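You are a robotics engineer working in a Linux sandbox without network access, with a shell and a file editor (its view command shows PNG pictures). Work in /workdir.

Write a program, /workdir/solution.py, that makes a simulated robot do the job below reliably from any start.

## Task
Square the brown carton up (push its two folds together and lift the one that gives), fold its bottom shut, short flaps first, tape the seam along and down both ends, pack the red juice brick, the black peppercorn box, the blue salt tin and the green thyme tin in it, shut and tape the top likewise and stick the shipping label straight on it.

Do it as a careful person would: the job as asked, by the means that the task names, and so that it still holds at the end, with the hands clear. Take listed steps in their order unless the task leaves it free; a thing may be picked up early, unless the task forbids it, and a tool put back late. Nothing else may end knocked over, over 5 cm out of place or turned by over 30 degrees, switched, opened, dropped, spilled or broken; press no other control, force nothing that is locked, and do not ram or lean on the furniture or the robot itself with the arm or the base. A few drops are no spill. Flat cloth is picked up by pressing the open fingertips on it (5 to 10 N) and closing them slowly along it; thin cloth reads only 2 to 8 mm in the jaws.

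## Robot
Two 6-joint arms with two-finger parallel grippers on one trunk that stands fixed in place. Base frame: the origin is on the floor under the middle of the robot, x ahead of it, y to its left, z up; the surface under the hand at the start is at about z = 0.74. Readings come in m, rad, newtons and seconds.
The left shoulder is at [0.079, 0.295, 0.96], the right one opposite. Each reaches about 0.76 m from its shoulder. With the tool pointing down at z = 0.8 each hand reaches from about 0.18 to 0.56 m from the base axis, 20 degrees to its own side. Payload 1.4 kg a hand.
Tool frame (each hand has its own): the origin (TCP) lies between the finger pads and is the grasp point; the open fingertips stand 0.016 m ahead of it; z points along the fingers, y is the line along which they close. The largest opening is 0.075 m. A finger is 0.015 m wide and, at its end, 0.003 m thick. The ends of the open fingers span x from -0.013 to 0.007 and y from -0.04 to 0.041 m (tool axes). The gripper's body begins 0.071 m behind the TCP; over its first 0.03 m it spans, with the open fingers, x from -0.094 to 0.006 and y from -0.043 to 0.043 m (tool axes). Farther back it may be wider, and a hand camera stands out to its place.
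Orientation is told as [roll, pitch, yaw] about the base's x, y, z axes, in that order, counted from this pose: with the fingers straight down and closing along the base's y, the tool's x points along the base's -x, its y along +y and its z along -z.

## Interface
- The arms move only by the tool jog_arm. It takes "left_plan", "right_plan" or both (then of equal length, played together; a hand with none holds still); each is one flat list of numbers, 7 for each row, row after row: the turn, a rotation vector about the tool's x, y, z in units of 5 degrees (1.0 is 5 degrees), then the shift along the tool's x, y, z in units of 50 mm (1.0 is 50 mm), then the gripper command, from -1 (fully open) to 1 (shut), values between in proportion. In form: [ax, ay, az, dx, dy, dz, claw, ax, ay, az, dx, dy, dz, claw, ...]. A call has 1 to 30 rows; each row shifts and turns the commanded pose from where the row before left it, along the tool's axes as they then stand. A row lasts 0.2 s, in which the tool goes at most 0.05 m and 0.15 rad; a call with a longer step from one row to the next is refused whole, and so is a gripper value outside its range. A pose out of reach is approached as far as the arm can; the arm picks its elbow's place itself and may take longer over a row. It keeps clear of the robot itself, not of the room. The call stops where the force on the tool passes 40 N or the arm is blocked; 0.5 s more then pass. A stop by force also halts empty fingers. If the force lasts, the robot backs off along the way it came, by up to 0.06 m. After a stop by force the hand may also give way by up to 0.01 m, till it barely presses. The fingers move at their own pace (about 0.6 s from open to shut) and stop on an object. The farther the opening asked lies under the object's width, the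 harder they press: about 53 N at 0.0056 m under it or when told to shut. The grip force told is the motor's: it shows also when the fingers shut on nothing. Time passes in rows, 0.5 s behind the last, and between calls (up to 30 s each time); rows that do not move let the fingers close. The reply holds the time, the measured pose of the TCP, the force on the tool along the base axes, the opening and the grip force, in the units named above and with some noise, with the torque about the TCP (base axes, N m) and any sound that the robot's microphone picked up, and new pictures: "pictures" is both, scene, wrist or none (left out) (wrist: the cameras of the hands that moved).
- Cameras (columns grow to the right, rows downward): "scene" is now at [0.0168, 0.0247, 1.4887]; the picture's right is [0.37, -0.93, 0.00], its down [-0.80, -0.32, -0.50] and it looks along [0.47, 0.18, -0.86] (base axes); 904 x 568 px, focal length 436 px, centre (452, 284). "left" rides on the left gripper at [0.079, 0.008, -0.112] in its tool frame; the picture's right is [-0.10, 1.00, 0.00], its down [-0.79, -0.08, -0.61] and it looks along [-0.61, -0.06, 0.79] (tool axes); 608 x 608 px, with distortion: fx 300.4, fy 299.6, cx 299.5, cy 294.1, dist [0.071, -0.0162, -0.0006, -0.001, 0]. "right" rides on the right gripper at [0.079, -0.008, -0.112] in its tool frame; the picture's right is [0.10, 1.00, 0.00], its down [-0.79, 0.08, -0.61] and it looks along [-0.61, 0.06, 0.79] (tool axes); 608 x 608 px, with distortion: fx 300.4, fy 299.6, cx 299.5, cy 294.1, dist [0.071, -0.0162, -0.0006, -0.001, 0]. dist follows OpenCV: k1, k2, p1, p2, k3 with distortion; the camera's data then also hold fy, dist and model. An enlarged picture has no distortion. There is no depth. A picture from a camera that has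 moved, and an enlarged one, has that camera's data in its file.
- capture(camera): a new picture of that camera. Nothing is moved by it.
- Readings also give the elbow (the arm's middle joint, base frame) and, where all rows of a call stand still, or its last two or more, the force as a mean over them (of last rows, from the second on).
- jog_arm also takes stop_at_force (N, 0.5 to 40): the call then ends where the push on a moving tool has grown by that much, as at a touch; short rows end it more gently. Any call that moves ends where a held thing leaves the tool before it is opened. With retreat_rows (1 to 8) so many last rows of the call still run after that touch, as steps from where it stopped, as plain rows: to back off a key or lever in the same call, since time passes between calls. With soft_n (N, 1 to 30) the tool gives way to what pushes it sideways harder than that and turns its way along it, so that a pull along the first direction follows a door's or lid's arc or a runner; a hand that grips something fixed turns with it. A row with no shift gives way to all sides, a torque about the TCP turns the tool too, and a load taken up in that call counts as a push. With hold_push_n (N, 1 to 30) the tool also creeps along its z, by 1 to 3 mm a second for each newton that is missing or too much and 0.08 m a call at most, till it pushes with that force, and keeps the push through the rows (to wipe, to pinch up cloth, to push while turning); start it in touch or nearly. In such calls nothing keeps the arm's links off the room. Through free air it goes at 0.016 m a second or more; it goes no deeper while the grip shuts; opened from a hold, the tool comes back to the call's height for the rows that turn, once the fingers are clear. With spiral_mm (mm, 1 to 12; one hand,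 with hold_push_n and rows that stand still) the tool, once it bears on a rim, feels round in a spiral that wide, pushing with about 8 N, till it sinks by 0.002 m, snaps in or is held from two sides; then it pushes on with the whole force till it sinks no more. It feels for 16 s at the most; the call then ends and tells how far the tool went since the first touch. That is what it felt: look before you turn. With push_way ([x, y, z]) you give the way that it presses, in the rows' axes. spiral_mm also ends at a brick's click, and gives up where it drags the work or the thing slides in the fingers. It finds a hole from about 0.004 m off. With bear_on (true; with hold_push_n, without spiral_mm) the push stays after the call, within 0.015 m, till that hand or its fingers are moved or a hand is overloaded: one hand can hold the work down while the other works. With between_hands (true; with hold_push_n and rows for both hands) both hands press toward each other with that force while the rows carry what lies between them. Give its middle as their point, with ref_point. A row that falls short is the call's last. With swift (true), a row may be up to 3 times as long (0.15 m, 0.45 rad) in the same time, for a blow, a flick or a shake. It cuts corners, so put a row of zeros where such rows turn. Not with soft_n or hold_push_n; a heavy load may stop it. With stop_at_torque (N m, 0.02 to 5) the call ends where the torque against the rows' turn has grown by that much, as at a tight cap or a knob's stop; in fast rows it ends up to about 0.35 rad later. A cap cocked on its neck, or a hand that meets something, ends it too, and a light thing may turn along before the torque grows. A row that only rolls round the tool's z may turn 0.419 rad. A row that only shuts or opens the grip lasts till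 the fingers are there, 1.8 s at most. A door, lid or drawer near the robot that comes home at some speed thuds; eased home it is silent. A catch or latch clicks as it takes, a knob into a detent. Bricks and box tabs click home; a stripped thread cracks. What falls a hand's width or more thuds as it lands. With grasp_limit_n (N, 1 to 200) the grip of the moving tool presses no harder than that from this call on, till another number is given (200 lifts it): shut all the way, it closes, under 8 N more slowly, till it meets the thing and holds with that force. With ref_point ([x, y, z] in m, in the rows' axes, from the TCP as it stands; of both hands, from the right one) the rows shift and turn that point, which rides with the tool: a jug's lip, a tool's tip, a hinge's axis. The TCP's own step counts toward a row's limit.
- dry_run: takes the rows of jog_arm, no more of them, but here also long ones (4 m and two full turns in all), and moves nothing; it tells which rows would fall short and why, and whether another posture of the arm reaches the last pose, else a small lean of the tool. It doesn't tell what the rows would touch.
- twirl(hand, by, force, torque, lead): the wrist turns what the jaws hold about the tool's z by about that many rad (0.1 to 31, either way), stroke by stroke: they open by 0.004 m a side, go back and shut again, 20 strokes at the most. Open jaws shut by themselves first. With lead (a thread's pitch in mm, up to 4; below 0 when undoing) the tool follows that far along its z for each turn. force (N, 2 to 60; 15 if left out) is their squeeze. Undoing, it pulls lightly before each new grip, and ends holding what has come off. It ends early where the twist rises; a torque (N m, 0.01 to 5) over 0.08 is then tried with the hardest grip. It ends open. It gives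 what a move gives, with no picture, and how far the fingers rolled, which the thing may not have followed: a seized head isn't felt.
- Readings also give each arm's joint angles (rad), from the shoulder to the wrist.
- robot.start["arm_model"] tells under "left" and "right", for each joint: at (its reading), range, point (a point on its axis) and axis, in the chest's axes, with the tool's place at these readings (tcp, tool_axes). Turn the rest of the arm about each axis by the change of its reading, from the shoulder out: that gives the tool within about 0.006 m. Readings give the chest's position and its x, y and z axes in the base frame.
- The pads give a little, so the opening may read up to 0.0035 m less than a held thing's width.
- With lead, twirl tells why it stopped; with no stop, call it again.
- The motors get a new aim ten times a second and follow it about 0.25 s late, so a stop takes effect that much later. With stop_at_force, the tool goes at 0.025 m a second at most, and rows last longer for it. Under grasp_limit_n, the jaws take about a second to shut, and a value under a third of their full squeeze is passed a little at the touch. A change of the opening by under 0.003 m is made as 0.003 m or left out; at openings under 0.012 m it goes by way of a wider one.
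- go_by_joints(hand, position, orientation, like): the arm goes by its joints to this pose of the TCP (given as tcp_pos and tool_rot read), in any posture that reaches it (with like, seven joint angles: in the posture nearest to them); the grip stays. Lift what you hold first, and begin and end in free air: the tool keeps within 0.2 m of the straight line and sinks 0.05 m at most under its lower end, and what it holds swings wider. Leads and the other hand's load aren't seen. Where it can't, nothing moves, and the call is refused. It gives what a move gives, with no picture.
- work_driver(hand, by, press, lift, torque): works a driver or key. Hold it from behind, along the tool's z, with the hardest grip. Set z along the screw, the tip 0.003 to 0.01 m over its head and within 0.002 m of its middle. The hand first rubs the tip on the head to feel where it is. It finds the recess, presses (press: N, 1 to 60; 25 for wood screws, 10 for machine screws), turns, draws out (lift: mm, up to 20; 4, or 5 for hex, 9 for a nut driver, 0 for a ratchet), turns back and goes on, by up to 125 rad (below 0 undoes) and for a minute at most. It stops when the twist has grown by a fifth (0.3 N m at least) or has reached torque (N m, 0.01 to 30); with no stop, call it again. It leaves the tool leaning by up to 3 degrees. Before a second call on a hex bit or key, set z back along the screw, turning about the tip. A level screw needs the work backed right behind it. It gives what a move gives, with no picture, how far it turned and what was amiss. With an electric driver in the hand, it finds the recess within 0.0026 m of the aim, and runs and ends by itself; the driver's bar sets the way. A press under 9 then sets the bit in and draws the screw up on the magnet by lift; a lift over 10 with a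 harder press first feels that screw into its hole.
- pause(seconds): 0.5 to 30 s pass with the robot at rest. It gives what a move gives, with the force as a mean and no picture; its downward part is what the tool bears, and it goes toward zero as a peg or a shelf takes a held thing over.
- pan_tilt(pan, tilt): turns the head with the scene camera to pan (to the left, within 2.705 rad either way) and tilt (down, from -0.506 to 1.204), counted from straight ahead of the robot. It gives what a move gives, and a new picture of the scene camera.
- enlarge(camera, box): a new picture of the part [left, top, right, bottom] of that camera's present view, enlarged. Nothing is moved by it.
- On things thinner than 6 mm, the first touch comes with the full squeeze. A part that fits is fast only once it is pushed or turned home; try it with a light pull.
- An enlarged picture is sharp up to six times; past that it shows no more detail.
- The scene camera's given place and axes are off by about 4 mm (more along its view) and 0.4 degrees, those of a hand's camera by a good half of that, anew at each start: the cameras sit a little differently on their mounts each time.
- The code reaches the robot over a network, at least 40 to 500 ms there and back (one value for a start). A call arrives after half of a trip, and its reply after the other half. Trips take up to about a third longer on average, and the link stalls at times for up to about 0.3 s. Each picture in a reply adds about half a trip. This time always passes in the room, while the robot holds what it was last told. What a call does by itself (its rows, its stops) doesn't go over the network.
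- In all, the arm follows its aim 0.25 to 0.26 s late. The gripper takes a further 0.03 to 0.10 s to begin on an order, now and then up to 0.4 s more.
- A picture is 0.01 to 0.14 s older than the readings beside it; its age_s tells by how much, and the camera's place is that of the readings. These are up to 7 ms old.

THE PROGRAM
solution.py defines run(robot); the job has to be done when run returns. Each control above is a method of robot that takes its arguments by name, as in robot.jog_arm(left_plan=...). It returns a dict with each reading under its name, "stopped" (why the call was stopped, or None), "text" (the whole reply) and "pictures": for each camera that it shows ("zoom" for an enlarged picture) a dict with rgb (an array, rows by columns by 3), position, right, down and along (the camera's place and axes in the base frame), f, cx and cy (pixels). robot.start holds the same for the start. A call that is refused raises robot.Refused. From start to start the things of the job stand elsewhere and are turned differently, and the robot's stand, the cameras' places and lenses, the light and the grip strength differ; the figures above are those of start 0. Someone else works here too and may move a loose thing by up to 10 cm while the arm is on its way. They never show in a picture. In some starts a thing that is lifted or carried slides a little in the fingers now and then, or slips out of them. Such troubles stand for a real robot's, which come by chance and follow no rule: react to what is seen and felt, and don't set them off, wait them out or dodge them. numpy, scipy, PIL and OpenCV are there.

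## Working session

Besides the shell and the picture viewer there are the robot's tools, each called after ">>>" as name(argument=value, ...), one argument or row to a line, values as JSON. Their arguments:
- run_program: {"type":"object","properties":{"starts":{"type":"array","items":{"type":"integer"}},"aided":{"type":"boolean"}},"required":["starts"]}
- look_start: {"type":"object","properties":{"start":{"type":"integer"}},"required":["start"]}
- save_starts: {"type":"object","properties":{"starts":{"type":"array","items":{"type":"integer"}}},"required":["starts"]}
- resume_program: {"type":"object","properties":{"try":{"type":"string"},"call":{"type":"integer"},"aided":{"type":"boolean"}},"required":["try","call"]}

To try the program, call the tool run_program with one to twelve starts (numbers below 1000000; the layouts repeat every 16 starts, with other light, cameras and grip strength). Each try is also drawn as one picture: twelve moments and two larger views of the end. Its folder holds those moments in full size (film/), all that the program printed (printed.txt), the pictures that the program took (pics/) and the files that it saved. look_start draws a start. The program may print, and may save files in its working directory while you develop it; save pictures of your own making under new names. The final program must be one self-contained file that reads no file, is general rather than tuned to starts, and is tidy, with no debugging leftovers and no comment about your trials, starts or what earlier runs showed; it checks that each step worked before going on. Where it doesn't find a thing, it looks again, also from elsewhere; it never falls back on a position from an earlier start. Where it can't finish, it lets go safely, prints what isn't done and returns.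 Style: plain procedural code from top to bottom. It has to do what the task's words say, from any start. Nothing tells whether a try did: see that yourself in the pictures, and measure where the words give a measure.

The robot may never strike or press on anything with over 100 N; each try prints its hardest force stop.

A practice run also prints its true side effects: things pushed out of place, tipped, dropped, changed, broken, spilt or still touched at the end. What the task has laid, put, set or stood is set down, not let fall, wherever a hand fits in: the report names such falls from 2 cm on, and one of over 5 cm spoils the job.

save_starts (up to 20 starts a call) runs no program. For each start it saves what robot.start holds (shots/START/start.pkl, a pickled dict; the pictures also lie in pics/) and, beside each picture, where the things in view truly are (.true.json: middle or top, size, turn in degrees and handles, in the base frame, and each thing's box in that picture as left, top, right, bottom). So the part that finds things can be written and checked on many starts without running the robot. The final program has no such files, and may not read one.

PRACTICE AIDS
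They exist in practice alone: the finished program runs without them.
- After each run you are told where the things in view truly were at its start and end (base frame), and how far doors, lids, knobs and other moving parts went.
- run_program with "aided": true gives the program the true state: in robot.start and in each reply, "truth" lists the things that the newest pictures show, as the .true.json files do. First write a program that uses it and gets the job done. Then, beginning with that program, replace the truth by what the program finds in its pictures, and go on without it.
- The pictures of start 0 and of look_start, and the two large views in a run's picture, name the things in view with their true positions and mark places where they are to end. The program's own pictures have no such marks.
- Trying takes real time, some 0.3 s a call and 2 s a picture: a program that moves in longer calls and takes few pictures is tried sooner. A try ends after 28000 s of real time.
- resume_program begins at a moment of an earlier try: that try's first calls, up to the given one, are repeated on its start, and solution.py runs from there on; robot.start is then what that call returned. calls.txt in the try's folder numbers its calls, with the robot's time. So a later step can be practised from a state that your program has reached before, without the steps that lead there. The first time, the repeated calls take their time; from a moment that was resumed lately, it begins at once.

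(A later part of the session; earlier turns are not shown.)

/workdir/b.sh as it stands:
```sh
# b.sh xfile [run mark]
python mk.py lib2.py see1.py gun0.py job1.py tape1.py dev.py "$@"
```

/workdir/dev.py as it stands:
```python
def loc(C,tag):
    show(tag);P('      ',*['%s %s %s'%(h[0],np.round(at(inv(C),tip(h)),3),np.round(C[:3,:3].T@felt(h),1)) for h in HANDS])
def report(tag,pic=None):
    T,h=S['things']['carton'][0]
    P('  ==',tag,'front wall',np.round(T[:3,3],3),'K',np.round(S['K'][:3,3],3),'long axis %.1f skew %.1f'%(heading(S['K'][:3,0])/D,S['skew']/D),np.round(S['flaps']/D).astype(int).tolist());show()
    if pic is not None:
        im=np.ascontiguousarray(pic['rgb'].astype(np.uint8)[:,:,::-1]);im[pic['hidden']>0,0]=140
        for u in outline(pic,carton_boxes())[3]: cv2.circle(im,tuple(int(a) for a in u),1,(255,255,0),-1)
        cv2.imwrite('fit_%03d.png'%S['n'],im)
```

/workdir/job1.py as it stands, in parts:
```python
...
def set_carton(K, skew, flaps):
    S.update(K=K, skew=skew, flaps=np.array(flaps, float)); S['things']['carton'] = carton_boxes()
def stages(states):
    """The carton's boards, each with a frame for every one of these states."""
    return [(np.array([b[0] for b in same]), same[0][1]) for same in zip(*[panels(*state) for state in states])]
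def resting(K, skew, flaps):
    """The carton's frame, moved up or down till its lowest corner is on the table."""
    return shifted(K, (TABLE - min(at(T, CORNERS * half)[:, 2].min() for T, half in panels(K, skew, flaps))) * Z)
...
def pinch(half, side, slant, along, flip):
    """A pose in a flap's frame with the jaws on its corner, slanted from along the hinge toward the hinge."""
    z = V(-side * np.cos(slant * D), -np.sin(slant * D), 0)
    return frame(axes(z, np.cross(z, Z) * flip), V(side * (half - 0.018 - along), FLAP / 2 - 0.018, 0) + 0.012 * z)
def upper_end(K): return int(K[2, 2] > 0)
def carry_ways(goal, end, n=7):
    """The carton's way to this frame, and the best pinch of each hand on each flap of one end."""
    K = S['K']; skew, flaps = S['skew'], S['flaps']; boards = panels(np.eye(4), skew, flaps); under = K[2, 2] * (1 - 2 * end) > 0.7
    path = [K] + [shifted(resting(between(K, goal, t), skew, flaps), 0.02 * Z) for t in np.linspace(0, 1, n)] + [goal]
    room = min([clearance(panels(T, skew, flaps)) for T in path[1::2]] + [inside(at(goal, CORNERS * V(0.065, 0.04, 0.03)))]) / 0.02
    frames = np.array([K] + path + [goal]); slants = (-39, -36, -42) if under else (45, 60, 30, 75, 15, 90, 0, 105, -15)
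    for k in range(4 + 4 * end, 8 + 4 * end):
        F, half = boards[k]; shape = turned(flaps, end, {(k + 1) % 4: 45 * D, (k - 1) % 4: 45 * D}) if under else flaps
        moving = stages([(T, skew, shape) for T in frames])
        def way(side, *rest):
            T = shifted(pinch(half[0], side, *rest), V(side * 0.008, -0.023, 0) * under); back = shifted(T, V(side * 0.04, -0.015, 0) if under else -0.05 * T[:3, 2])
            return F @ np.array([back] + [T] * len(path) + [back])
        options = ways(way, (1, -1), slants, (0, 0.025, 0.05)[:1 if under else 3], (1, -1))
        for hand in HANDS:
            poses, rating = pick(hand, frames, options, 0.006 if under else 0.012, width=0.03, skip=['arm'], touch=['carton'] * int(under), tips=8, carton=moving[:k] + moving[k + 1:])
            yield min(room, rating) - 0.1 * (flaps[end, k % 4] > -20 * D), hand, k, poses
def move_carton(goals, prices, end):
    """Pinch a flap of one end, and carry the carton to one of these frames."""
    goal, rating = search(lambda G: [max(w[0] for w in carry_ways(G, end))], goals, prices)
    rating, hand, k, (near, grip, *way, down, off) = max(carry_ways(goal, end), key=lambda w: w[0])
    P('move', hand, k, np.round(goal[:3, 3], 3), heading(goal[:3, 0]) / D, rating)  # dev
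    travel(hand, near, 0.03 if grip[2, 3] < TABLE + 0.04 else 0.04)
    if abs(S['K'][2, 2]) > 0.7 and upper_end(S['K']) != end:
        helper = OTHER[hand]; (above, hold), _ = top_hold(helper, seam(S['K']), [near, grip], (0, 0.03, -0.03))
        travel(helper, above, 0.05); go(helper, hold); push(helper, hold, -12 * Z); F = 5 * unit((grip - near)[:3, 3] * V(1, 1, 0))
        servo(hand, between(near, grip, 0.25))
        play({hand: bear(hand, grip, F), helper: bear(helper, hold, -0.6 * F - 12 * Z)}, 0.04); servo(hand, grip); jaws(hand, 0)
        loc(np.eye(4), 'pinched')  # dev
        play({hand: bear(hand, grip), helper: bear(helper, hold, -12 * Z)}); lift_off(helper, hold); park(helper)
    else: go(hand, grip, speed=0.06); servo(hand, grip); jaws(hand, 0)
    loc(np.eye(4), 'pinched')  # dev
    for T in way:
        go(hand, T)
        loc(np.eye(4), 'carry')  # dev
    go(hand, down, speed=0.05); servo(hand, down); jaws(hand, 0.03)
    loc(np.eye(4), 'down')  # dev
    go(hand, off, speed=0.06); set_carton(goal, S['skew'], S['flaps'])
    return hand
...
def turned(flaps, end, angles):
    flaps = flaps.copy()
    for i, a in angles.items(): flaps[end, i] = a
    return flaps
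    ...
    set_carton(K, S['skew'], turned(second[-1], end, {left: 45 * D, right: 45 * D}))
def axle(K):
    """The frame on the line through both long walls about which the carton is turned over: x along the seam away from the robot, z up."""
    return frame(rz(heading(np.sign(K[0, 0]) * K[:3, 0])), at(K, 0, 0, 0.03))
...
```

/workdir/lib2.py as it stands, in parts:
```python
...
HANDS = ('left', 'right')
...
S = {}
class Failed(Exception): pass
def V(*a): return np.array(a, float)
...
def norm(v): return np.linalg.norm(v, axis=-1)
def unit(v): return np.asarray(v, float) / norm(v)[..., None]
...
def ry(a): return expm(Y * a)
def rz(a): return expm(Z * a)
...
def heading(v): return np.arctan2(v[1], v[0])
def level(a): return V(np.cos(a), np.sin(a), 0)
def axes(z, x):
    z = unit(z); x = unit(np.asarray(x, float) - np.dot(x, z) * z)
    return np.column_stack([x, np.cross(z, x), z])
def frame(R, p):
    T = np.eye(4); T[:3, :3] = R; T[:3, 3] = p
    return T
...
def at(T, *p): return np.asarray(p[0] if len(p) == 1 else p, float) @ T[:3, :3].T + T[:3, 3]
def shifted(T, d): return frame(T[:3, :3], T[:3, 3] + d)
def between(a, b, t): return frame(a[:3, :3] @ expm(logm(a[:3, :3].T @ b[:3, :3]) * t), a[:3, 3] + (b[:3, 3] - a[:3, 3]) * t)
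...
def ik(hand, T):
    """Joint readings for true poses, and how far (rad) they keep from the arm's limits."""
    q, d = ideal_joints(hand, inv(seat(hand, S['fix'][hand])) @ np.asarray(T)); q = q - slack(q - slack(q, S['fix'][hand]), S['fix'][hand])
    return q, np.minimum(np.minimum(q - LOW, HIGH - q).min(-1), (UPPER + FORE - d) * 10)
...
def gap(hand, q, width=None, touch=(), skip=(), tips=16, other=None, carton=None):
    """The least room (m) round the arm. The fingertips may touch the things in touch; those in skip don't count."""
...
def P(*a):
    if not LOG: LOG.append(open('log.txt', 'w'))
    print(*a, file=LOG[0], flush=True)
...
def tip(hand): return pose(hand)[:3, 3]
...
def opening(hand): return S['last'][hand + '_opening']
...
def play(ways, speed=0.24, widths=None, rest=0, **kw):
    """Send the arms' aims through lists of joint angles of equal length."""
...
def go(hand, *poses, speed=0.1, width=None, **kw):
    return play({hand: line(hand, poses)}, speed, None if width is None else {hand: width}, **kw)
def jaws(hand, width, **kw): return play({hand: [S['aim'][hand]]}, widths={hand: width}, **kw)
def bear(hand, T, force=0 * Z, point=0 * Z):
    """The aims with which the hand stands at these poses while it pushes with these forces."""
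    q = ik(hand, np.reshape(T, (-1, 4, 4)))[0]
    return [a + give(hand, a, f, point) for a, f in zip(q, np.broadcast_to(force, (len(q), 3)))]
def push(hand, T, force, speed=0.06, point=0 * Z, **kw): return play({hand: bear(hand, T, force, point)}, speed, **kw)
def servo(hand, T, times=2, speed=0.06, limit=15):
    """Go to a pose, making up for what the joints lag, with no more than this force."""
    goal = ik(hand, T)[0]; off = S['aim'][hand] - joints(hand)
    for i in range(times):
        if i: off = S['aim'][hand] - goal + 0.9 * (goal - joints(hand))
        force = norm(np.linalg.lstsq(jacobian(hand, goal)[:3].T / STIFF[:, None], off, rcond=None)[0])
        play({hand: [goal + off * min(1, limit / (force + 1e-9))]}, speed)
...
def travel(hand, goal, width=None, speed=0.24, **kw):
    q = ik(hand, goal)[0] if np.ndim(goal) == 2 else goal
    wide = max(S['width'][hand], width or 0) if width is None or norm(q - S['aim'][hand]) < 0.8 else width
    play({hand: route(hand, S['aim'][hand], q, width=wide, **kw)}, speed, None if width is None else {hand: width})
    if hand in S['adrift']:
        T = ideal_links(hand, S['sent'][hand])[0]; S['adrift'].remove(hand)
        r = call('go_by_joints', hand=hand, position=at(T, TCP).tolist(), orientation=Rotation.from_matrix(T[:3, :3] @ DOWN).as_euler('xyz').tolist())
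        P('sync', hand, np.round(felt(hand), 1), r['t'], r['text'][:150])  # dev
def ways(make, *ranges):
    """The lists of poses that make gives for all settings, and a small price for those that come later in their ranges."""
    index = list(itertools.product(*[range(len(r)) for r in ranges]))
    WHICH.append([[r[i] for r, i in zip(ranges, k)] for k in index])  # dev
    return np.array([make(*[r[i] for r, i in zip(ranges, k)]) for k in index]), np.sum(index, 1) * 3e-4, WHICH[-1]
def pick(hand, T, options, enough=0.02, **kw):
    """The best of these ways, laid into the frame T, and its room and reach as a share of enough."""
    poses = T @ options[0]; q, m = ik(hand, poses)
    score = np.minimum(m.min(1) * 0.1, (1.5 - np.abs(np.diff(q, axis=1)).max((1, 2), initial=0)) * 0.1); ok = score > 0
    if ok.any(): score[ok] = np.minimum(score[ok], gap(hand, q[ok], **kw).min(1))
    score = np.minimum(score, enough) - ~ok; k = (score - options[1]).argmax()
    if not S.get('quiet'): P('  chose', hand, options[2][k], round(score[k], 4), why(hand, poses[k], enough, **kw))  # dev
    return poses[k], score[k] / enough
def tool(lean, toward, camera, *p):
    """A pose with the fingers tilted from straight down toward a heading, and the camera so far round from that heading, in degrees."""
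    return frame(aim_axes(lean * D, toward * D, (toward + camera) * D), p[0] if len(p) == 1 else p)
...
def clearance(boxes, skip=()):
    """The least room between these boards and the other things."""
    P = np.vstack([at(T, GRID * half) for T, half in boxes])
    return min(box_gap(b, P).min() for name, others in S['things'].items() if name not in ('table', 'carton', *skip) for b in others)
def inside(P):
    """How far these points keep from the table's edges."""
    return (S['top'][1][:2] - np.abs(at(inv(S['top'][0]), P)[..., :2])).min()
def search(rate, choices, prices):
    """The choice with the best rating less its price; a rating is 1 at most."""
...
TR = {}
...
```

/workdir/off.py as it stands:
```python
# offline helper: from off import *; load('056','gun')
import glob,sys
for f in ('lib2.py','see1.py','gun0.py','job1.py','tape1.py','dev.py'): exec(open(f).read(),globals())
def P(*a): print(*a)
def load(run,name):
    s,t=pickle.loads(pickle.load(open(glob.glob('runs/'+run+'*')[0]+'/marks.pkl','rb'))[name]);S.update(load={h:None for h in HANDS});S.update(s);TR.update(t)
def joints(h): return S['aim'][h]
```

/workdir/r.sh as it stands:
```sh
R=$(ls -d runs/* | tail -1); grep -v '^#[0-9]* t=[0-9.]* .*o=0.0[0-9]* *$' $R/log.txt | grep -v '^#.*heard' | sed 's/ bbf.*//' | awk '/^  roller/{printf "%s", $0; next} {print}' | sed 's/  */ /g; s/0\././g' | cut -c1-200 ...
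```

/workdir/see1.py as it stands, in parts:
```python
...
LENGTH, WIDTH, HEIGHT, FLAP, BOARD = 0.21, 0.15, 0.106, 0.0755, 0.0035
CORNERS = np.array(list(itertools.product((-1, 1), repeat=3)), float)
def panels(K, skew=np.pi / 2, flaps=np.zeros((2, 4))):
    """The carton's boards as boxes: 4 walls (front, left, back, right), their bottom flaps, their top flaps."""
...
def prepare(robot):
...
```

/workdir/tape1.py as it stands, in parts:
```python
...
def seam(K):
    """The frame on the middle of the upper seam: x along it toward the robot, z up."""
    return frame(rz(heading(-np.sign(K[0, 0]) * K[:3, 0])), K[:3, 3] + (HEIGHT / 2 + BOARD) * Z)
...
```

>>> resume_program(
  try="062_start6",
  call=303,
  aided=true,
)

```text
start 6: the program ran to its end; ended at 521 s after 22 calls; force stops 0; side effects: none; picture: runs/063_start6/film.png
truly, at the start (base frame, m): brown carton middle [0.505, 0.1, 0.742], turned -90.0 degrees; red juice brick middle [0.398, 0.269, 0.758], turned 2.0 degrees; brown carton inside top [0.458, 0.1, 0.818], turned -90.0 degrees; black peppercorn box middle [0.41, 0.37, 0.755], turned 0.0 degrees; blue salt tin middle [0.594, 0.443, 0.76], turned -133.0 degrees; green thyme tin middle [0.488, 0.39, 0.759], turned -179.0 degrees; shipping label middle [0.65, 0.3, 0.815], turned -90.0 degrees; brown carton back bottom flap middle [0.414, -0.05, 0.751], turned to 0.0 degrees (shut 90.0, open 0.0); brown carton front bottom flap middle [0.414, 0.1, 0.742], turned to 0.0 degrees (shut 90.0, open 0.0); brown carton left bottom flap middle [0.418, 0.13, 0.748], turned to 0.0 degrees (shut 90.0, open 0.0); brown carton right bottom flap middle [0.418, -0.08, 0.744], turned to -0.0 degrees (shut 90.0, open 0.0); brown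 carton back wall middle [0.505, -0.05, 0.751], turned to 178.0 degrees (shut 90.0, open 0.0); brown carton left wall middle [0.505, 0.13, 0.748], turned to 2.0 degrees (shut 90.0, open 0.0); brown carton back top flap middle [0.596, -0.05, 0.751], turned to 0.0 degrees (shut 90.0, open 0.0); brown carton left top flap middle [0.592, 0.13, 0.748], turned to 0.0 degrees (shut 90.0, open 0.0); brown carton front top flap middle [0.596, 0.1, 0.742], turned to 0.0 degrees (shut 90.0, open 0.0)
truly, at the end (base frame, m): brown carton middle [0.391, -0.069, 0.869], turned -16.0 degrees; red juice brick middle [0.398, 0.269, 0.758], turned 2.0 degrees; brown carton inside top [0.413, 0.005, 0.916], turned -16.0 degrees; black peppercorn box middle [0.41, 0.37, 0.755], turned 0.0 degrees; blue salt tin middle [0.594, 0.443, 0.76], turned -133.0 degrees; green thyme tin middle [0.488, 0.39, 0.759], turned -179.0 degrees; shipping label middle [0.65, 0.3, 0.815], turned -90.0 degrees; purple shallot pot middle [0.4, -0.47, 0.76], turned 90.0 degrees; brown carton front bottom flap middle [0.402, -0.032, 0.922], turned to 90.2 degrees (shut 90.0, open 0.0); blue thyme pot middle [0.475, -0.47, 0.76], turned 90.0 degrees; green chives pot middle [0.4, -0.545, 0.76], turned 90.0 degrees; brown carton back bottom flap middle [0.43, 0.04, 0.922], turned to 90.2 degrees (shut 90.0, open 0.0); brown carton left bottom flap middle [0.35, 0.022, 0.918], turned to 89.9 degrees (shut 90.0, open 0.0); brown carton back wall middle [0.441, 0.077, 0.869], turned to 92.6 degrees (shut 90.0, open 0.0)
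truly, parts that move: brown carton back bottom flap turns from 90 (shut) to 0 (open) degrees: 0 at the start, 0 to 90.3 on the way, 90.2 at the end; brown carton front bottom flap turns from 90 (shut) to 0 (open) degrees: 0 at the start, 0 to 90.3 on the way, 90.2 at the end; brown carton left bottom flap turns from 90 (shut) to 0 (open) degrees: 0 at the start, 0 to 90 on the way, 89.9 at the end; brown carton right bottom flap turns from 90 (shut) to 0 (open) degrees: -0 at the start, -0 to 90 on the way, 89.9 at the end; brown carton back wall turns from 90 (shut) to 0 (open) degrees: 178 at the start, 92.5 to 178 on the way, 92.6 at the end; brown carton left wall turns from 90 (shut) to 0 (open) degrees: 2 at the start, 2 to 87.5 on the way, 87.4 at the end; brown carton back top flap turns from 90 (shut) to 0 (open) degrees: 0 at the start, 0 to 1.8 on the way, 1.2 at the end; brown carton left top flap turns from 90 (shut) to 0 (open) degrees: 0 at the start, 0 to 0 on the way, 0 at the end
```

```bash
cd /workdir && sh r.sh | tail -50
```

```text
 search 1 price .00
 chose left [.35, .15, 180] .012 {}
 chose right [.35, -.15, 160] .012 {}
 T 1 ([.383, -.078, .869], -19.0, 90)
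 l [.438 .069 .832] [-.8 -1.1 .6] r [ .387 -.082 .838] [ 1.9 3.9 -1.5]
 T 1 ([.383, -.078, .869], -19.0, 90)
 l [.438 .067 .833] [-3. -6. .8] r [ .388 -.081 .838] [ 2.7 7.6 -.9]
 T 2 ([.383, -.079, .869], -19.0, 90)
 l [.435 .068 .899] [-2.8 -5.5 1.4] r [ .387 -.081 .903] [1.1 4.2 .9]
 T 3 ([.384, -.078, .869], -19.0, 90)
 l [.438 .068 .911] [-2.8 -7.1 -.1] r [ .388 -.081 .906] [1.6 7.1 .2]
 T 4 ([.384, -.076, .869], -19.0, 90)
 l [.44 .068 .913] [-3. -6.9 -. ] r [ .39 -.079 .906] [1.9 6.8 .4]
 T 5 ([.389, -.077, .869], -12.0, 90)
 l [.439 .07 .913] [-2.2 -7.2 .1] r [ .398 -.079 .909] [.9 7.5 .4]
 T 6 ([.39, -.074, .869], -15.0, 90)
 l [.445 .072 .915] [-2.1 -8.2 -.2] r [ .401 -.077 .91 ] [.5 6.1 .3]
 T 7 ([.389, -.071, .869], -17.0, 90)
 l [.449 .074 .911] [-3.1 -7.5 .2] r [ .403 -.076 .915] [ 1.7 7.7 -.5]
 T 8 ([.391, -.071, .869], -16.0, 90)
 l [.453 .074 .907] [-2.8 -7.4 .3] r [ .409 -.074 .923] [ 3.2 9. -1. ]
 T 9 ([.392, -.068, .869], -16.0, 90)
 l [.456 .076 .835] [-3.3 -8.1 -.1] r [ .413 -.075 .872] [ .4 8.9 -9.4]
 T -2 ([.391, -.068, .869], -16.0, 90)
 l [.456 .077 .832] [-1.3 -.9 .1] r [ .411 -.076 .839] [-.8 1.8 -3.2]
 == measured .63 front wall [ .398 -.071 .796] K [.418 .003 .796] long axis -16.2 skew 88.8 [[90, 90, 90, 90], [1, 0, 1, 0]]
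 T ([.391, -.069, .869], -16.0, 90)
MARK upright 325
```

View /workdir/runs/063_start6/film.png

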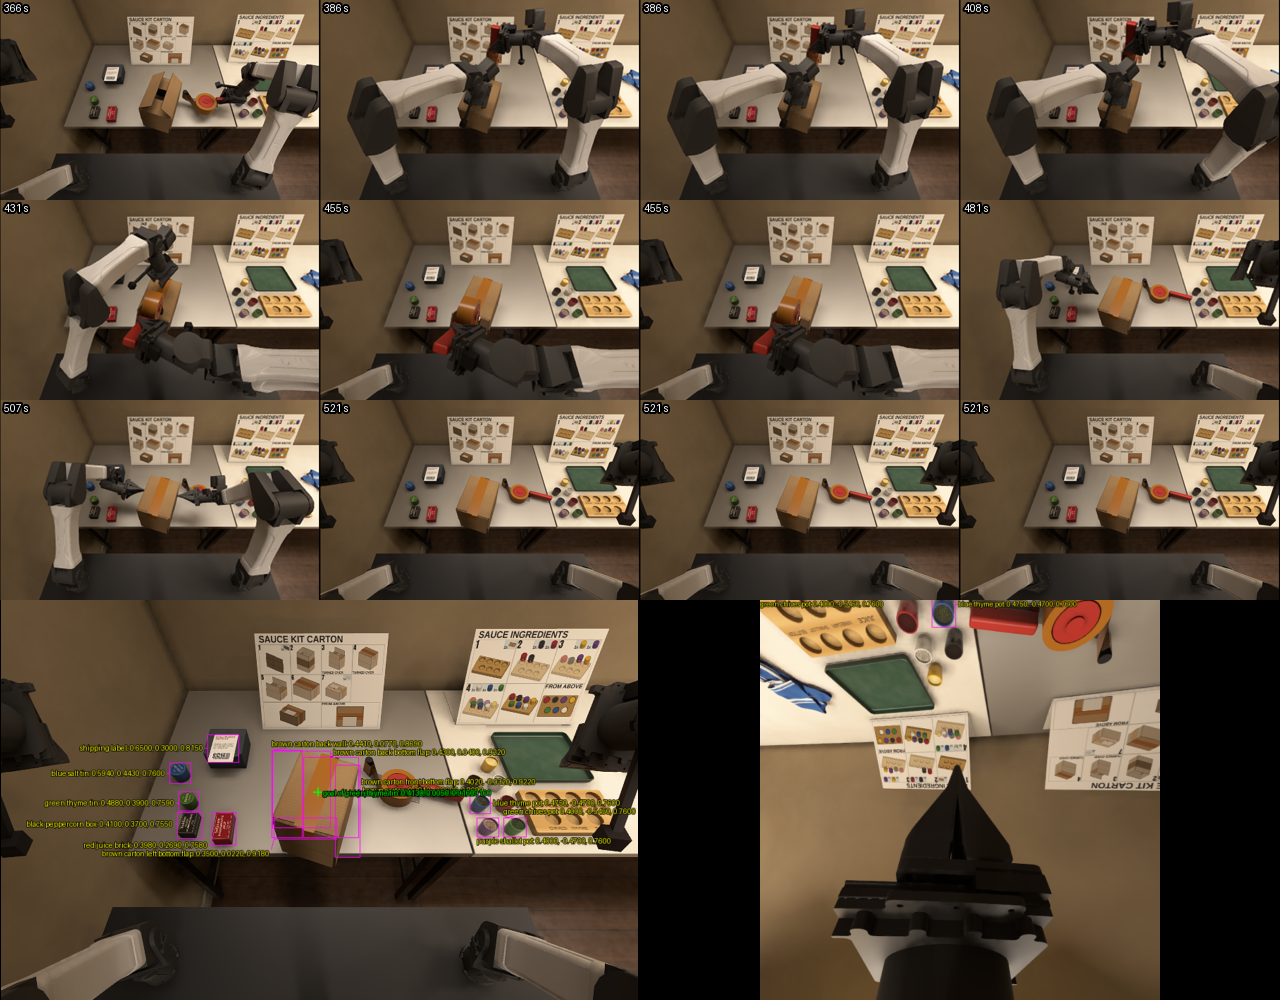

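```bash
cd /workdir && grep -l clasp runs/04*/*.py x*.py 2>/dev/null; ls runs/044_start6; grep -n -A16 "def clasp" runs/044_start6/solution.py 2>/dev/null | cut -c1-260; grep -v '^#' runs/044_start6/log.txt | cut -c1-170 | head -40
```

```text
runs/040_start6/solution.py
runs/041_start6/solution.py
runs/042_start6/solution.py
runs/043_start6/solution.py
runs/044_start6/solution.py
runs/045_start6/solution.py
runs/046_start6/solution.py
runs/047_start6/solution.py
runs/048_start6/solution.py
calls.txt
film
film.png
log.txt
pics
printed.txt
solution.py
570:def clasp(side, tilt, way, camera):
571-    """A pose in the carton's frame with the fingertips on the middle of a short wall; they slant by tilt toward a heading in that wall."""
572-    z = V(-side * np.cos(tilt * D), *np.sin(tilt * D) * level(way * D)[:2])
573-    return frame(axes(z, camera * side * X), side * X * (LENGTH / 2 + BOARD + 0.003))
574-def roll_over(turn, force=8):
575-    """Take the carton between the hands by its short walls, turn it by a quarter about its long axis, and set it down."""
576-    K = S['K']; shape = S['skew'], S['flaps']; axis = K[:3, 0] * np.sign(K[1, 0]); n = 6
577-    grips = {s: ways(lambda tilt, way, c: [shifted(clasp(s, tilt, way, c), s * X * d) for d in [0.04] + [0] * (n + 3) + [0.04]], (22, 26), range(0, 360, 10), (-1,)) for s in (1, -1)}
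578-    def plan(goal):
579-        R = rz(goal[2]) @ expm(axis * turn) @ K[:3, :3]; G = resting(frame(R, V(*goal[:2], 1)), *shape)
580-        path = [K] + [shifted(resting(between(K, G, t), *shape), 0.025 * Z) for t in np.linspace(0, 1, n + 1)] + [G]
581-        yield path, min([clearance(panels(T, *shape)) for T in path[1::2] + [G]] + [inside(at(G, CORNERS * V(0.1, 0.07, 0.05)))]) / 0.02
582-        for hand, s in zip(HANDS, np.sign(K[1, 0]) * V(1, -1)): yield pick(hand, np.array([K] + path + [G]), (grips[s][0], grips[s][1] * 0.2, grips[s][2]), width=0.06, skip=['carton', 'arm'])
583-    goals = [V(x, y, a * D) for x in np.arange(0.3, 0.52, 0.03) for y in np.arange(-0.09, 0.1, 0.03) for a in {0, -round(wrap(heading(axis) - np.pi / 2) / D)}]
584-    goal, rating = search(lambda g: (r for _, r in plan(g)), goals, np.array([norm(g[:2] - (0.4, 0)) + 0.002 * abs(wrap(heading(axis) + g[2] - np.pi / 2)) / D for g in goals]))
585-    path, L, R = [p for p, _ in plan(goal)]; P('goal', goal)
586-    def move(steps, force, speed):
  chose left [110] 0.0102 {'reach': ((0.1), 0, [0.2, 1.1, 1.6, -0.1, -1.4, -1.0]), 'table': ((0.01), 1), 'green thyme tin': ((0.015), 0), 'label': ((0.015), 0)}
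  chose right [100] 0.0007 {'reach': ((0.02), 1, [0.1, 1.1, 2.0, -1.5, 1.1, 1.6]), 'table': ((0.016), 1), 'red tape gun': ((0.001), 0)}
== 20 -1 8 0.06
   held t 219.7 [0.495, 0.042, 0.742] -95.0 0 tips [0.504 0.15  0.822] [ 0.483 -0.065  0.822] [-1.1 -6.6 -1.3] [ 0.8  6.7 -0. ]
   up t 221.0 [0.493, 0.042, 0.772] -94.0 1 tips [0.502 0.151 0.853] [ 0.483 -0.065  0.854] [ 0.2 -7.4  0.6] [0.8 6.5 0.6]
   wait t 222.8 [0.492, 0.042, 0.772] -94.0 1 tips [0.502 0.151 0.853] [ 0.482 -0.065  0.853] [ 0.5 -7.4  0.9] [0.8 6.5 0.8]
   wait t 224.5 [0.492, 0.042, 0.772] -94.0 1 tips [0.502 0.151 0.853] [ 0.482 -0.065  0.853] [ 0.5 -7.4  0.9] [0.8 6.5 0.8]
   wait t 226.2 [0.492, 0.042, 0.772] -94.0 1 tips [0.502 0.151 0.853] [ 0.482 -0.065  0.853] [ 0.5 -7.4  0.9] [0.8 6.5 0.8]
   down t 228.1 [0.492, 0.042, 0.743] -94.0 1 tips [0.501 0.15  0.823] [ 0.482 -0.065  0.823] [-0.5 -6.8 -0.6] [1.  7.  0.5]
  chose left [110] 0.0102 {'reach': ((0.11), 0, [0.2, 1.1, 1.6, -0.2, -1.4, -1.1]), 'table': ((0.01), 1), 'green thyme tin': ((0.015), 0)}
  chose right [130] 0.0005 {'table': ((0.004), 1), 'red tape gun': ((0.0), 0)}
== 20 -1 14 0.06
   held t 237.6 [0.495, 0.04, 0.742] -94.0 0 tips [0.499 0.148 0.82 ] [ 0.484 -0.066  0.823] [ -0.9 -12.5  -0.4] [ 0.7 12.2 -0.5]
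   up t 238.9 [0.494, 0.041, 0.773] -93.0 1 tips [0.498 0.147 0.853] [ 0.485 -0.066  0.854] [ -1.3 -12.3  -0.6] [ 0.9 11.8  0.3]
   wait t 240.7 [0.494, 0.04, 0.772] -93.0 1 tips [0.498 0.147 0.853] [ 0.485 -0.066  0.853] [ -1.3 -12.3  -0.6] [ 1.  11.8  0.5]
   wait t 242.4 [0.494, 0.04, 0.773] -93.0 1 tips [0.498 0.147 0.853] [ 0.485 -0.066  0.853] [ -0.7 -12.5   0.3] [ 0.9 11.8  0.4]
   wait t 244.1 [0.494, 0.04, 0.773] -93.0 1 tips [0.498 0.147 0.853] [ 0.485 -0.066  0.853] [ -0.7 -12.5   0.3] [ 0.9 11.8  0.4]
   down t 246.1 [0.494, 0.04, 0.742] -93.0 0 tips [0.498 0.148 0.821] [ 0.484 -0.066  0.823] [ -0.9 -12.5  -0.4] [ 1.3 12.6  0.3]
  chose left [110] 0.0102 {'reach': ((0.12), 0, [0.2, 1.1, 1.6, -0.3, -1.4, -1.1]), 'table': ((0.01), 1), 'green thyme tin': ((0.015), 0), 'label': ((0.019), 0)}
  chose right [130] -0.001 {'table': ((0.004), 1), 'red tape gun': ((-0.001), 0)}
== 20 -1 5 0.06
   held t 254.1 [0.497, 0.039, 0.742] -93.0 0 tips [0.504 0.148 0.823] [ 0.487 -0.07   0.823] [-0.4 -4.1 -1.1] [ 0.6  4.1 -0.1]
   up t 255.4 [0.495, 0.039, 0.77] -93.0 1 tips [0.503 0.148 0.853] [ 0.488 -0.07   0.853] [-0.3 -4.2 -0.2] [0.6 3.6 0.5]
   wait t 257.2 [0.495, 0.039, 0.77] -93.0 1 tips [0.503 0.148 0.852] [ 0.488 -0.07   0.853] [-0.3 -4.2 -0.2] [0.6 3.6 0.5]
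   wait t 258.9 [0.495, 0.039, 0.77] -93.0 1 tips [0.502 0.148 0.852] [ 0.488 -0.07   0.853] [-0.3 -4.2 -0.2] [0.6 3.6 0.5]
   wait t 260.6 [0.495, 0.039, 0.77] -93.0 1 tips [0.502 0.148 0.852] [ 0.488 -0.07   0.853] [-0.4 -4.2 -0.2] [0.6 3.6 0.5]
   down t 262.5 [0.494, 0.039, 0.742] -93.0 0 tips [0.501 0.147 0.823] [ 0.485 -0.07   0.823] [ 0.1 -4.1 -0.1] [1.3 4.8 0.8]
  chose left [130] 0.0181 {'green thyme tin': ((0.018), 0)}
  chose right [150] 0.0106 {'red tape gun': ((0.011), 1)}
== 26 1 8 0.06
   held t 281.2 [0.498, 0.038, 0.742] -93.0 0 tips [0.501 0.146 0.825] [ 0.487 -0.07   0.824] [ 0.2 -8.1 -1.3] [ 1.5  8.6 -1.5]
   up t 282.5 [0.495, 0.036, 0.758] -93.0 9 tips [0.5   0.144 0.859] [ 0.486 -0.069  0.856] [-2.4 -5.3 -0.2] [-0.9  4.8  0.5]
   wait t 284.2 [0.495, 0.035, 0.759] -93.0 9 tips [0.5   0.144 0.858] [ 0.486 -0.069  0.856] [-2.4 -5.2 -0.2] [-0.9  4.9  0.5]
   wait t 285.9 [0.495, 0.035, 0.759] -94.0 9 tips [0.5   0.144 0.859] [ 0.486 -0.069  0.856] [-2.4 -5.2 -0.2] [-1.   4.8  0.4]
   wait t 287.6 [0.495, 0.035, 0.759] -94.0 9 tips [0.5   0.144 0.859] [ 0.486 -0.069  0.856] [-2.7 -5.1 -0.3] [-0.9  4.8  0.5]
   down t 289.6 [0.495, 0.036, 0.742] -94.0 0 tips [0.5   0.147 0.825] [ 0.491 -0.069  0.827] [ 0.9 -9.1 -1. ] [ 1.4  8.6 -1.2]
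  chose left [120] 0.0154 {'reach': ((0.15), 0, [0.1, 1.1, 1.6, 0.0, -1.4, -1.0]), 'table': ((0.018), 1), 'green thyme tin': ((0.018), 0), 'label': ((0.015), 0)}
  chose right [130] -0.0002 {'table': ((0.016), 0), 'red tape gun': ((-0.0), 0)}
== 20 -1 8 0.0
   held t 307.1 [0.497, 0.037, 0.742] -94.0 0 tips [0.501 0.143 0.82 ] [ 0.486 -0.073  0.823] [-0.6 -6.8 -0.4] [ 0.4  6.8 -0.6]
```

```bash
cd /workdir && python - <<'E'
s=open('job1.py').read()
i=s.index('def axle(K):')
s=s[:i]+'''def clasp(side, slant, way):
    """A pose in the carton's frame with the open fingertips' pads on a long wall; the fingers slant toward a heading in that wall."""
    z = V(np.cos(way * D), 0, np.sin(way * D)) * np.sin(slant * D) - side * np.cos(slant * D) * Y
    return frame(axes(z, -side * Y), V(0, side * (WIDTH / 2 + BOARD + 0.001), 0.015))
def clasp_ways(K, goal):
    """The rating of the carton's way between two frames, and each hand's best clasp for it."""
    path, room = carton_path(K, goal); yield path, room
    for hand, side in zip(HANDS, np.sign(K[1, 1]) * V(1, -1)):
        back = V(0, side * 0.03, 0)
        options = ways(lambda way, slant: [shifted(clasp(side, slant, way), back * (k in (0, len(path) + 1))) for k in range(len(path) + 2)], range(0, 360, 15), (20, 15, 25))
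        yield pick(hand, np.array([K] + path + [goal]), options, 0.012, width=0.05, skip=['arm', 'carton'])
def carry_between(goal, force=7):
    """Take the carton between both hands by its long walls and set it down in this frame."""
    _, L, R = [p for p, _ in clasp_ways(S['K'], goal)]
    def hold(k, force, speed=0.08):
        F = force * unit((L[k] - R[k])[:3, 3]); play({'left': bear('left', L[k], -F), 'right': bear('right', R[k], F)}, speed)
        loc(np.eye(4), k)  # dev
    travel('left', L[0], 0.05); travel('right', R[0], 0.05)
    for hand, W in zip(HANDS, (L, R)): servo(hand, between(W[0], W[1], 0.6))
    hold(1, 2, 0.03); hold(1, force, 0.03)
    if abs(norm(tip('left') - tip('right')) - WIDTH - 2 * BOARD) > 0.015: raise Failed('the carton is not between the hands')
    for k in range(2, len(L) - 1): hold(k, force)
    hold(-2, 0, 0.03); play({'left': bear('left', L[-1]), 'right': bear('right', R[-1])}, 0.06)
    set_carton(goal, S['skew'], S['flaps'])
def turn_over(places, prices):
    """Turn the carton onto a short wall and then upright, at one of these places."""
    K = S['K']
    def stops(x, y, turn, sense):
        R = rz(turn - heading(np.sign(K[0, 0]) * K[:3, 0])) @ K[:3, :3]
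        return [K] + [resting(frame(R @ ry(sense * a * D), V(x, y, 1)), S['skew'], S['flaps']) for a in (90, 180)]
    choices = [stops(*p, sense) for p in places for sense in (1, -1)]
    way, rating = search(lambda w: (r for a, b in zip(w, w[1:]) for _, r in clasp_ways(a, b)), choices, np.repeat(prices, 2))
    for goal in way[1:]: carry_between(goal)
'''
s=s.replace('''def carry_ways(goal, end, n=7):
    """The carton's way to this frame, and the best pinch of each hand on each flap of one end."""
    K = S['K']; skew, flaps = S['skew'], S['flaps']; boards = panels(np.eye(4), skew, flaps); under = K[2, 2] * (1 - 2 * end) > 0.7
    path = [K] + [shifted(resting(between(K, goal, t), skew, flaps), 0.02 * Z) for t in np.linspace(0, 1, n)] + [goal]
    room = min([clearance(panels(T, skew, flaps)) for T in path[1::2]] + [inside(at(goal, CORNERS * V(0.065, 0.04, 0.03)))]) / 0.02
    frames = np.array([K] + path + [goal]); slants = (-39, -36, -42) if under else (45, 60, 30, 75, 15, 90, 0, 105, -15)
    for k in range(4 + 4 * end, 8 + 4 * end):
        F, half = boards[k]; shape = turned(flaps, end, {(k + 1) % 4: 45 * D, (k - 1) % 4: 45 * D}) if under else flaps
        moving = stages([(T, skew, shape) for T in frames])
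        def way(side, *rest):
            T = shifted(pinch(half[0], side, *rest), V(side * 0.008, -0.023, 0) * under); back = shifted(T, V(side * 0.04, -0.015, 0) if under else -0.05 * T[:3, 2])
            return F @ np.array([back] + [T] * len(path) + [back])
        options = ways(way, (1, -1), slants, (0, 0.025, 0.05)[:1 if under else 3], (1, -1))
        for hand in HANDS:
            poses, rating = pick(hand, frames, options, 0.006 if under else 0.012, width=0.03, skip=['arm'], touch=['carton'] * int(under), tips=8, carton=moving[:k] + moving[k + 1:])
''','''def carton_path(K, goal):
    """The carton's frames on its way between two places, just clear of the table, and a rating of the room that it has."""
    shape = S['skew'], S['flaps']
    path = [K] + [shifted(resting(between(K, goal, t), *shape), 0.02 * Z) for t in np.linspace(0, 1, 7)] + [goal]
    return path, min([clearance(panels(T, *shape)) for T in path[2::2]] + [inside(at(goal, CORNERS * V(0.065, 0.04, 0.03)))]) / 0.02
def carry_ways(goal, end):
    """The best pinch of each hand on each flap of one end, for the carton's way to this frame."""
    K = S['K']; skew, flaps = S['skew'], S['flaps']; boards = panels(np.eye(4), skew, flaps); path, room = carton_path(K, goal)
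    frames = np.array([K] + path + [goal]); moving = stages([(T, skew, flaps) for T in frames])
    for k in range(4 + 4 * end, 8 + 4 * end):
        F, half = boards[k]
        def way(*how):
            T = pinch(half[0], *how); back = shifted(T, -0.05 * T[:3, 2])
            return F @ np.array([back] + [T] * len(path) + [back])
        options = ways(way, (1, -1), (45, 60, 30, 75, 15, 90, 0, 105, -15), (0, 0.025, 0.05), (1, -1))
        for hand in HANDS:
            poses, rating = pick(hand, frames, options, 0.012, width=0.03, skip=['arm'], carton=moving[:k] + moving[k + 1:])
''')
i=s.index("    travel(hand, near, 0.03 if grip");j=s.index("    loc(np.eye(4), 'pinched')  # dev\n    for T in way")
s=s[:i]+"    travel(hand, near, 0.04); go(hand, grip, speed=0.06); servo(hand, grip); jaws(hand, 0)\n"+s[j:]
open('job1.py','w').write(s)
E
cat > t9.py <<'E'
from off import *
load('062','taped')
K=S['K']
for p in [(0.43,0,-17*D),(0.43,0,0),(0.46,0,-17*D)]:
  for sense in (1,-1):
    R = rz(p[2] - heading(np.sign(K[0, 0]) * K[:3, 0])) @ K[:3, :3]
    w=[K] + [resting(frame(R @ ry(sense * a * D), V(*p[:2], 1)), S['skew'], S['flaps']) for a in (90, 180)]
    print(p,sense,np.round([r for a, b in zip(w, w[1:]) for _, r in clasp_ways(a, b)],2))
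E
python t9.py
```

```text
  chose left [180, 25] 0.0097 {'reach': ((0.1), 0, [-0.0, 1.1, 1.9, -1.3, -1.4, -1.6])}
  chose right [165, 25] -1.0545 {'reach': ((-0.54), 0, [0.1, 1.0, 2.8, -2.1, 0.7, 1.7])}
  chose left [270, 25] -0.0193 {'reach': ((0.11), 0, [-0.0, 1.1, 1.9, -1.4, -1.4, -1.6]), 'label feeder': ((0.005), 10), 'label': ((-0.019), 10)}
  chose right [255, 25] -1.0484 {'reach': ((-0.48), 9, [0.1, 0.8, 2.4, -0.7, 1.1, 2.5]), 'table': ((0.011), 9)}
(0.43, 0, -0.29670597283903605) 1 [  2.98   0.81 -87.87   1.31  -1.61 -87.37]
  chose left [90, 25] 0.0033 {'reach': ((0.03), 0, [-0.1, 1.2, 1.0, 1.5, -1.1, -1.0]), 'label': ((0.01), 0)}
  chose right [90, 20] -1.0513 {'reach': ((-0.51), 1, [0.1, 0.6, 2.6, -1.1, 1.0, 2.6])}
  chose left [0, 25] -1.0028 {'reach': ((-0.03), 0, [-0.0, 1.3, 0.8, 1.6, -1.1, -1.1]), 'red juice brick': ((-0.005), 9), 'label': ((0.003), 0)}
  chose right [0, 15] -1.0583 {'reach': ((-0.58), 10, [0.0, 1.2, 2.4, -2.1, 1.0, 1.6])}
(0.43, 0, -0.29670597283903605) -1 [  2.31   0.27 -87.61   1.31 -83.57 -88.19]
  chose left [135, 20] 0.012 {}
  chose right [135, 25] -1.0084 {'reach': ((-0.08), 4, [0.1, 0.2, 2.5, -0.3, 0.9, 2.1]), 'gun': ((-0.002), 10)}
  chose left [225, 20] -0.0041 {'table': ((-0.002), 10), 'red juice brick': ((-0.004), 10)}
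  chose right [255, 20] -0.0194 {'reach': ((0.01), 1, [0.1, 0.9, 2.4, -1.5, 1.2, 1.6]), 'table': ((0.003), 9), 'gun': ((-0.019), 10)}
(0.43, 0, 0) 1 [  3.5    1.   -84.04   1.75  -0.34  -1.62]
  chose left [90, 25] -1.0055 {'reach': ((-0.05), 10, [-0.0, 1.0, 2.2, -1.6, -1.1, -1.6]), 'label': ((0.01), 0)}
  chose right [90, 25] -1.0421 {'reach': ((-0.42), 1, [0.1, 0.5, 2.6, -0.8, 1.0, 2.5]), 'gun': ((0.005), 10)}
  chose left [345, 20] 0.0053 {'table': ((0.009), 9), 'red juice brick': ((0.005), 10)}
  chose right [330, 25] 0.0038 {'table': ((0.006), 10), 'gun': ((0.004), 10)}
(0.43, 0, 0) -1 [  2.5  -83.79 -86.84   1.75   0.44   0.32]
  chose left [180, 25] -1.0075 {'reach': ((-0.08), 10, [-0.0, 1.3, 0.8, 1.6, -1.1, -1.0]), 'label': ((0.0), 10)}
  chose right [165, 25] -1.0545 {'reach': ((-0.54), 0, [0.1, 1.0, 2.8, -2.1, 0.7, 1.7])}
  chose left [270, 25] -1.0166 {'reach': ((-0.17), 10, [-0.0, 1.6, 0.4, 1.7, -1.1, -1.0]), 'label feeder': ((-0.025), 10), 'label': ((-0.041), 10)}
  chose right [255, 25] -1.0461 {'reach': ((-0.46), 9, [0.1, 0.8, 2.3, -0.6, 1.1, 2.5]), 'table': ((0.011), 9)}
(0.46, 0, -0.29670597283903605) 1 [  3.52 -83.96 -87.87   1.72 -84.71 -87.18]
  chose left [90, 25] 0.0033 {'reach': ((0.03), 0, [-0.1, 1.2, 1.0, 1.5, -1.1, -1.0]), 'label': ((0.01), 0)}
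  chose right [90, 25] -1.0421 {'reach': ((-0.42), 1, [0.1, 0.5, 2.6, -0.8, 1.0, 2.5])}
  chose left [0, 25] -1.0324 {'reach': ((-0.32), 0, [-0.0, 1.6, 0.2, 1.9, -1.1, -1.1]), 'red juice brick': ((-0.005), 9), 'label feeder': ((0.006), 0), 'label': ((0.002), 0)}
  chose right [345, 25] -1.0427 {'reach': ((-0.43), 1, [0.1, 0.6, 2.2, -0.3, 1.1, 2.5]), 'table': ((0.012), 9)}
(0.46, 0, -0.29670597283903605) -1 [  0.97   0.27 -86.84   0.67 -86.04 -86.89]
```

```bash
cd /workdir && cat > x13.py <<'E'
def run(robot):
    st=prepare(robot)
    H=seam(S['K'])   # x toward robot, y to the robot's right
    for lean,G,w in ((45,25,0.06),(45,10,0.06),(40,25,0.06),(50,25,0.06),(36,25,0.06)):
        c=TR['brown carton'];a=c['yaw']*D;mid=V(*c['centre'])+level(a+np.pi/2)*0.07675;H=frame(rz(a+np.pi),V(mid[0],mid[1],0.925))
        l=lean*D;e=V(0,-WIDTH/2-BOARD,0)
        top=e+Y*w*np.cos(l);wall=e-Z*w*np.sin(l)
        T=H@tool(lean,90,-90,(top+wall)/2);back=shifted(T,-0.04*T[:3,2])
        P('==',lean,G,w,gap('left',ik('left',np.array([T,back]))[0],width=0.075,touch=['carton']),ik('left',T))
        travel('left',back,0.075,grasp_limit_n=G);servo('left',shifted(T,-0.005*T[:3,2]));push('left',T,-2*Z);loc(H,'at')
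        jaws('left',0);loc(H,'shut %.4f %.1f'%(opening('left'),S['last']['left_finger_force']))
        for z in (0.015,0.035,0.035,0.0):
            go('left',shifted(T,z*Z),speed=0.04,rest=4);loc(H,'z %.3f o %.4f'%(z,opening('left')))
        jaws('left',0.075);go('left',back)
E
sh b.sh x13.py 062 taped && python mock.py 6 && grep == log.txt | cut -c1-200
```

```text
runs/062_start6 call 303Traceback (most recent call last):
  File "/workdir/mock.py", line 36, in <module>
    G['run'](Mock())
    ~~~~~~~~^^^^^^^^
  File "<string>", line 844, in run
  File "<string>", line 244, in travel
  File "<string>", line 219, in route
TypeError: gap() got an unexpected keyword argument 'grasp_limit_n'
```

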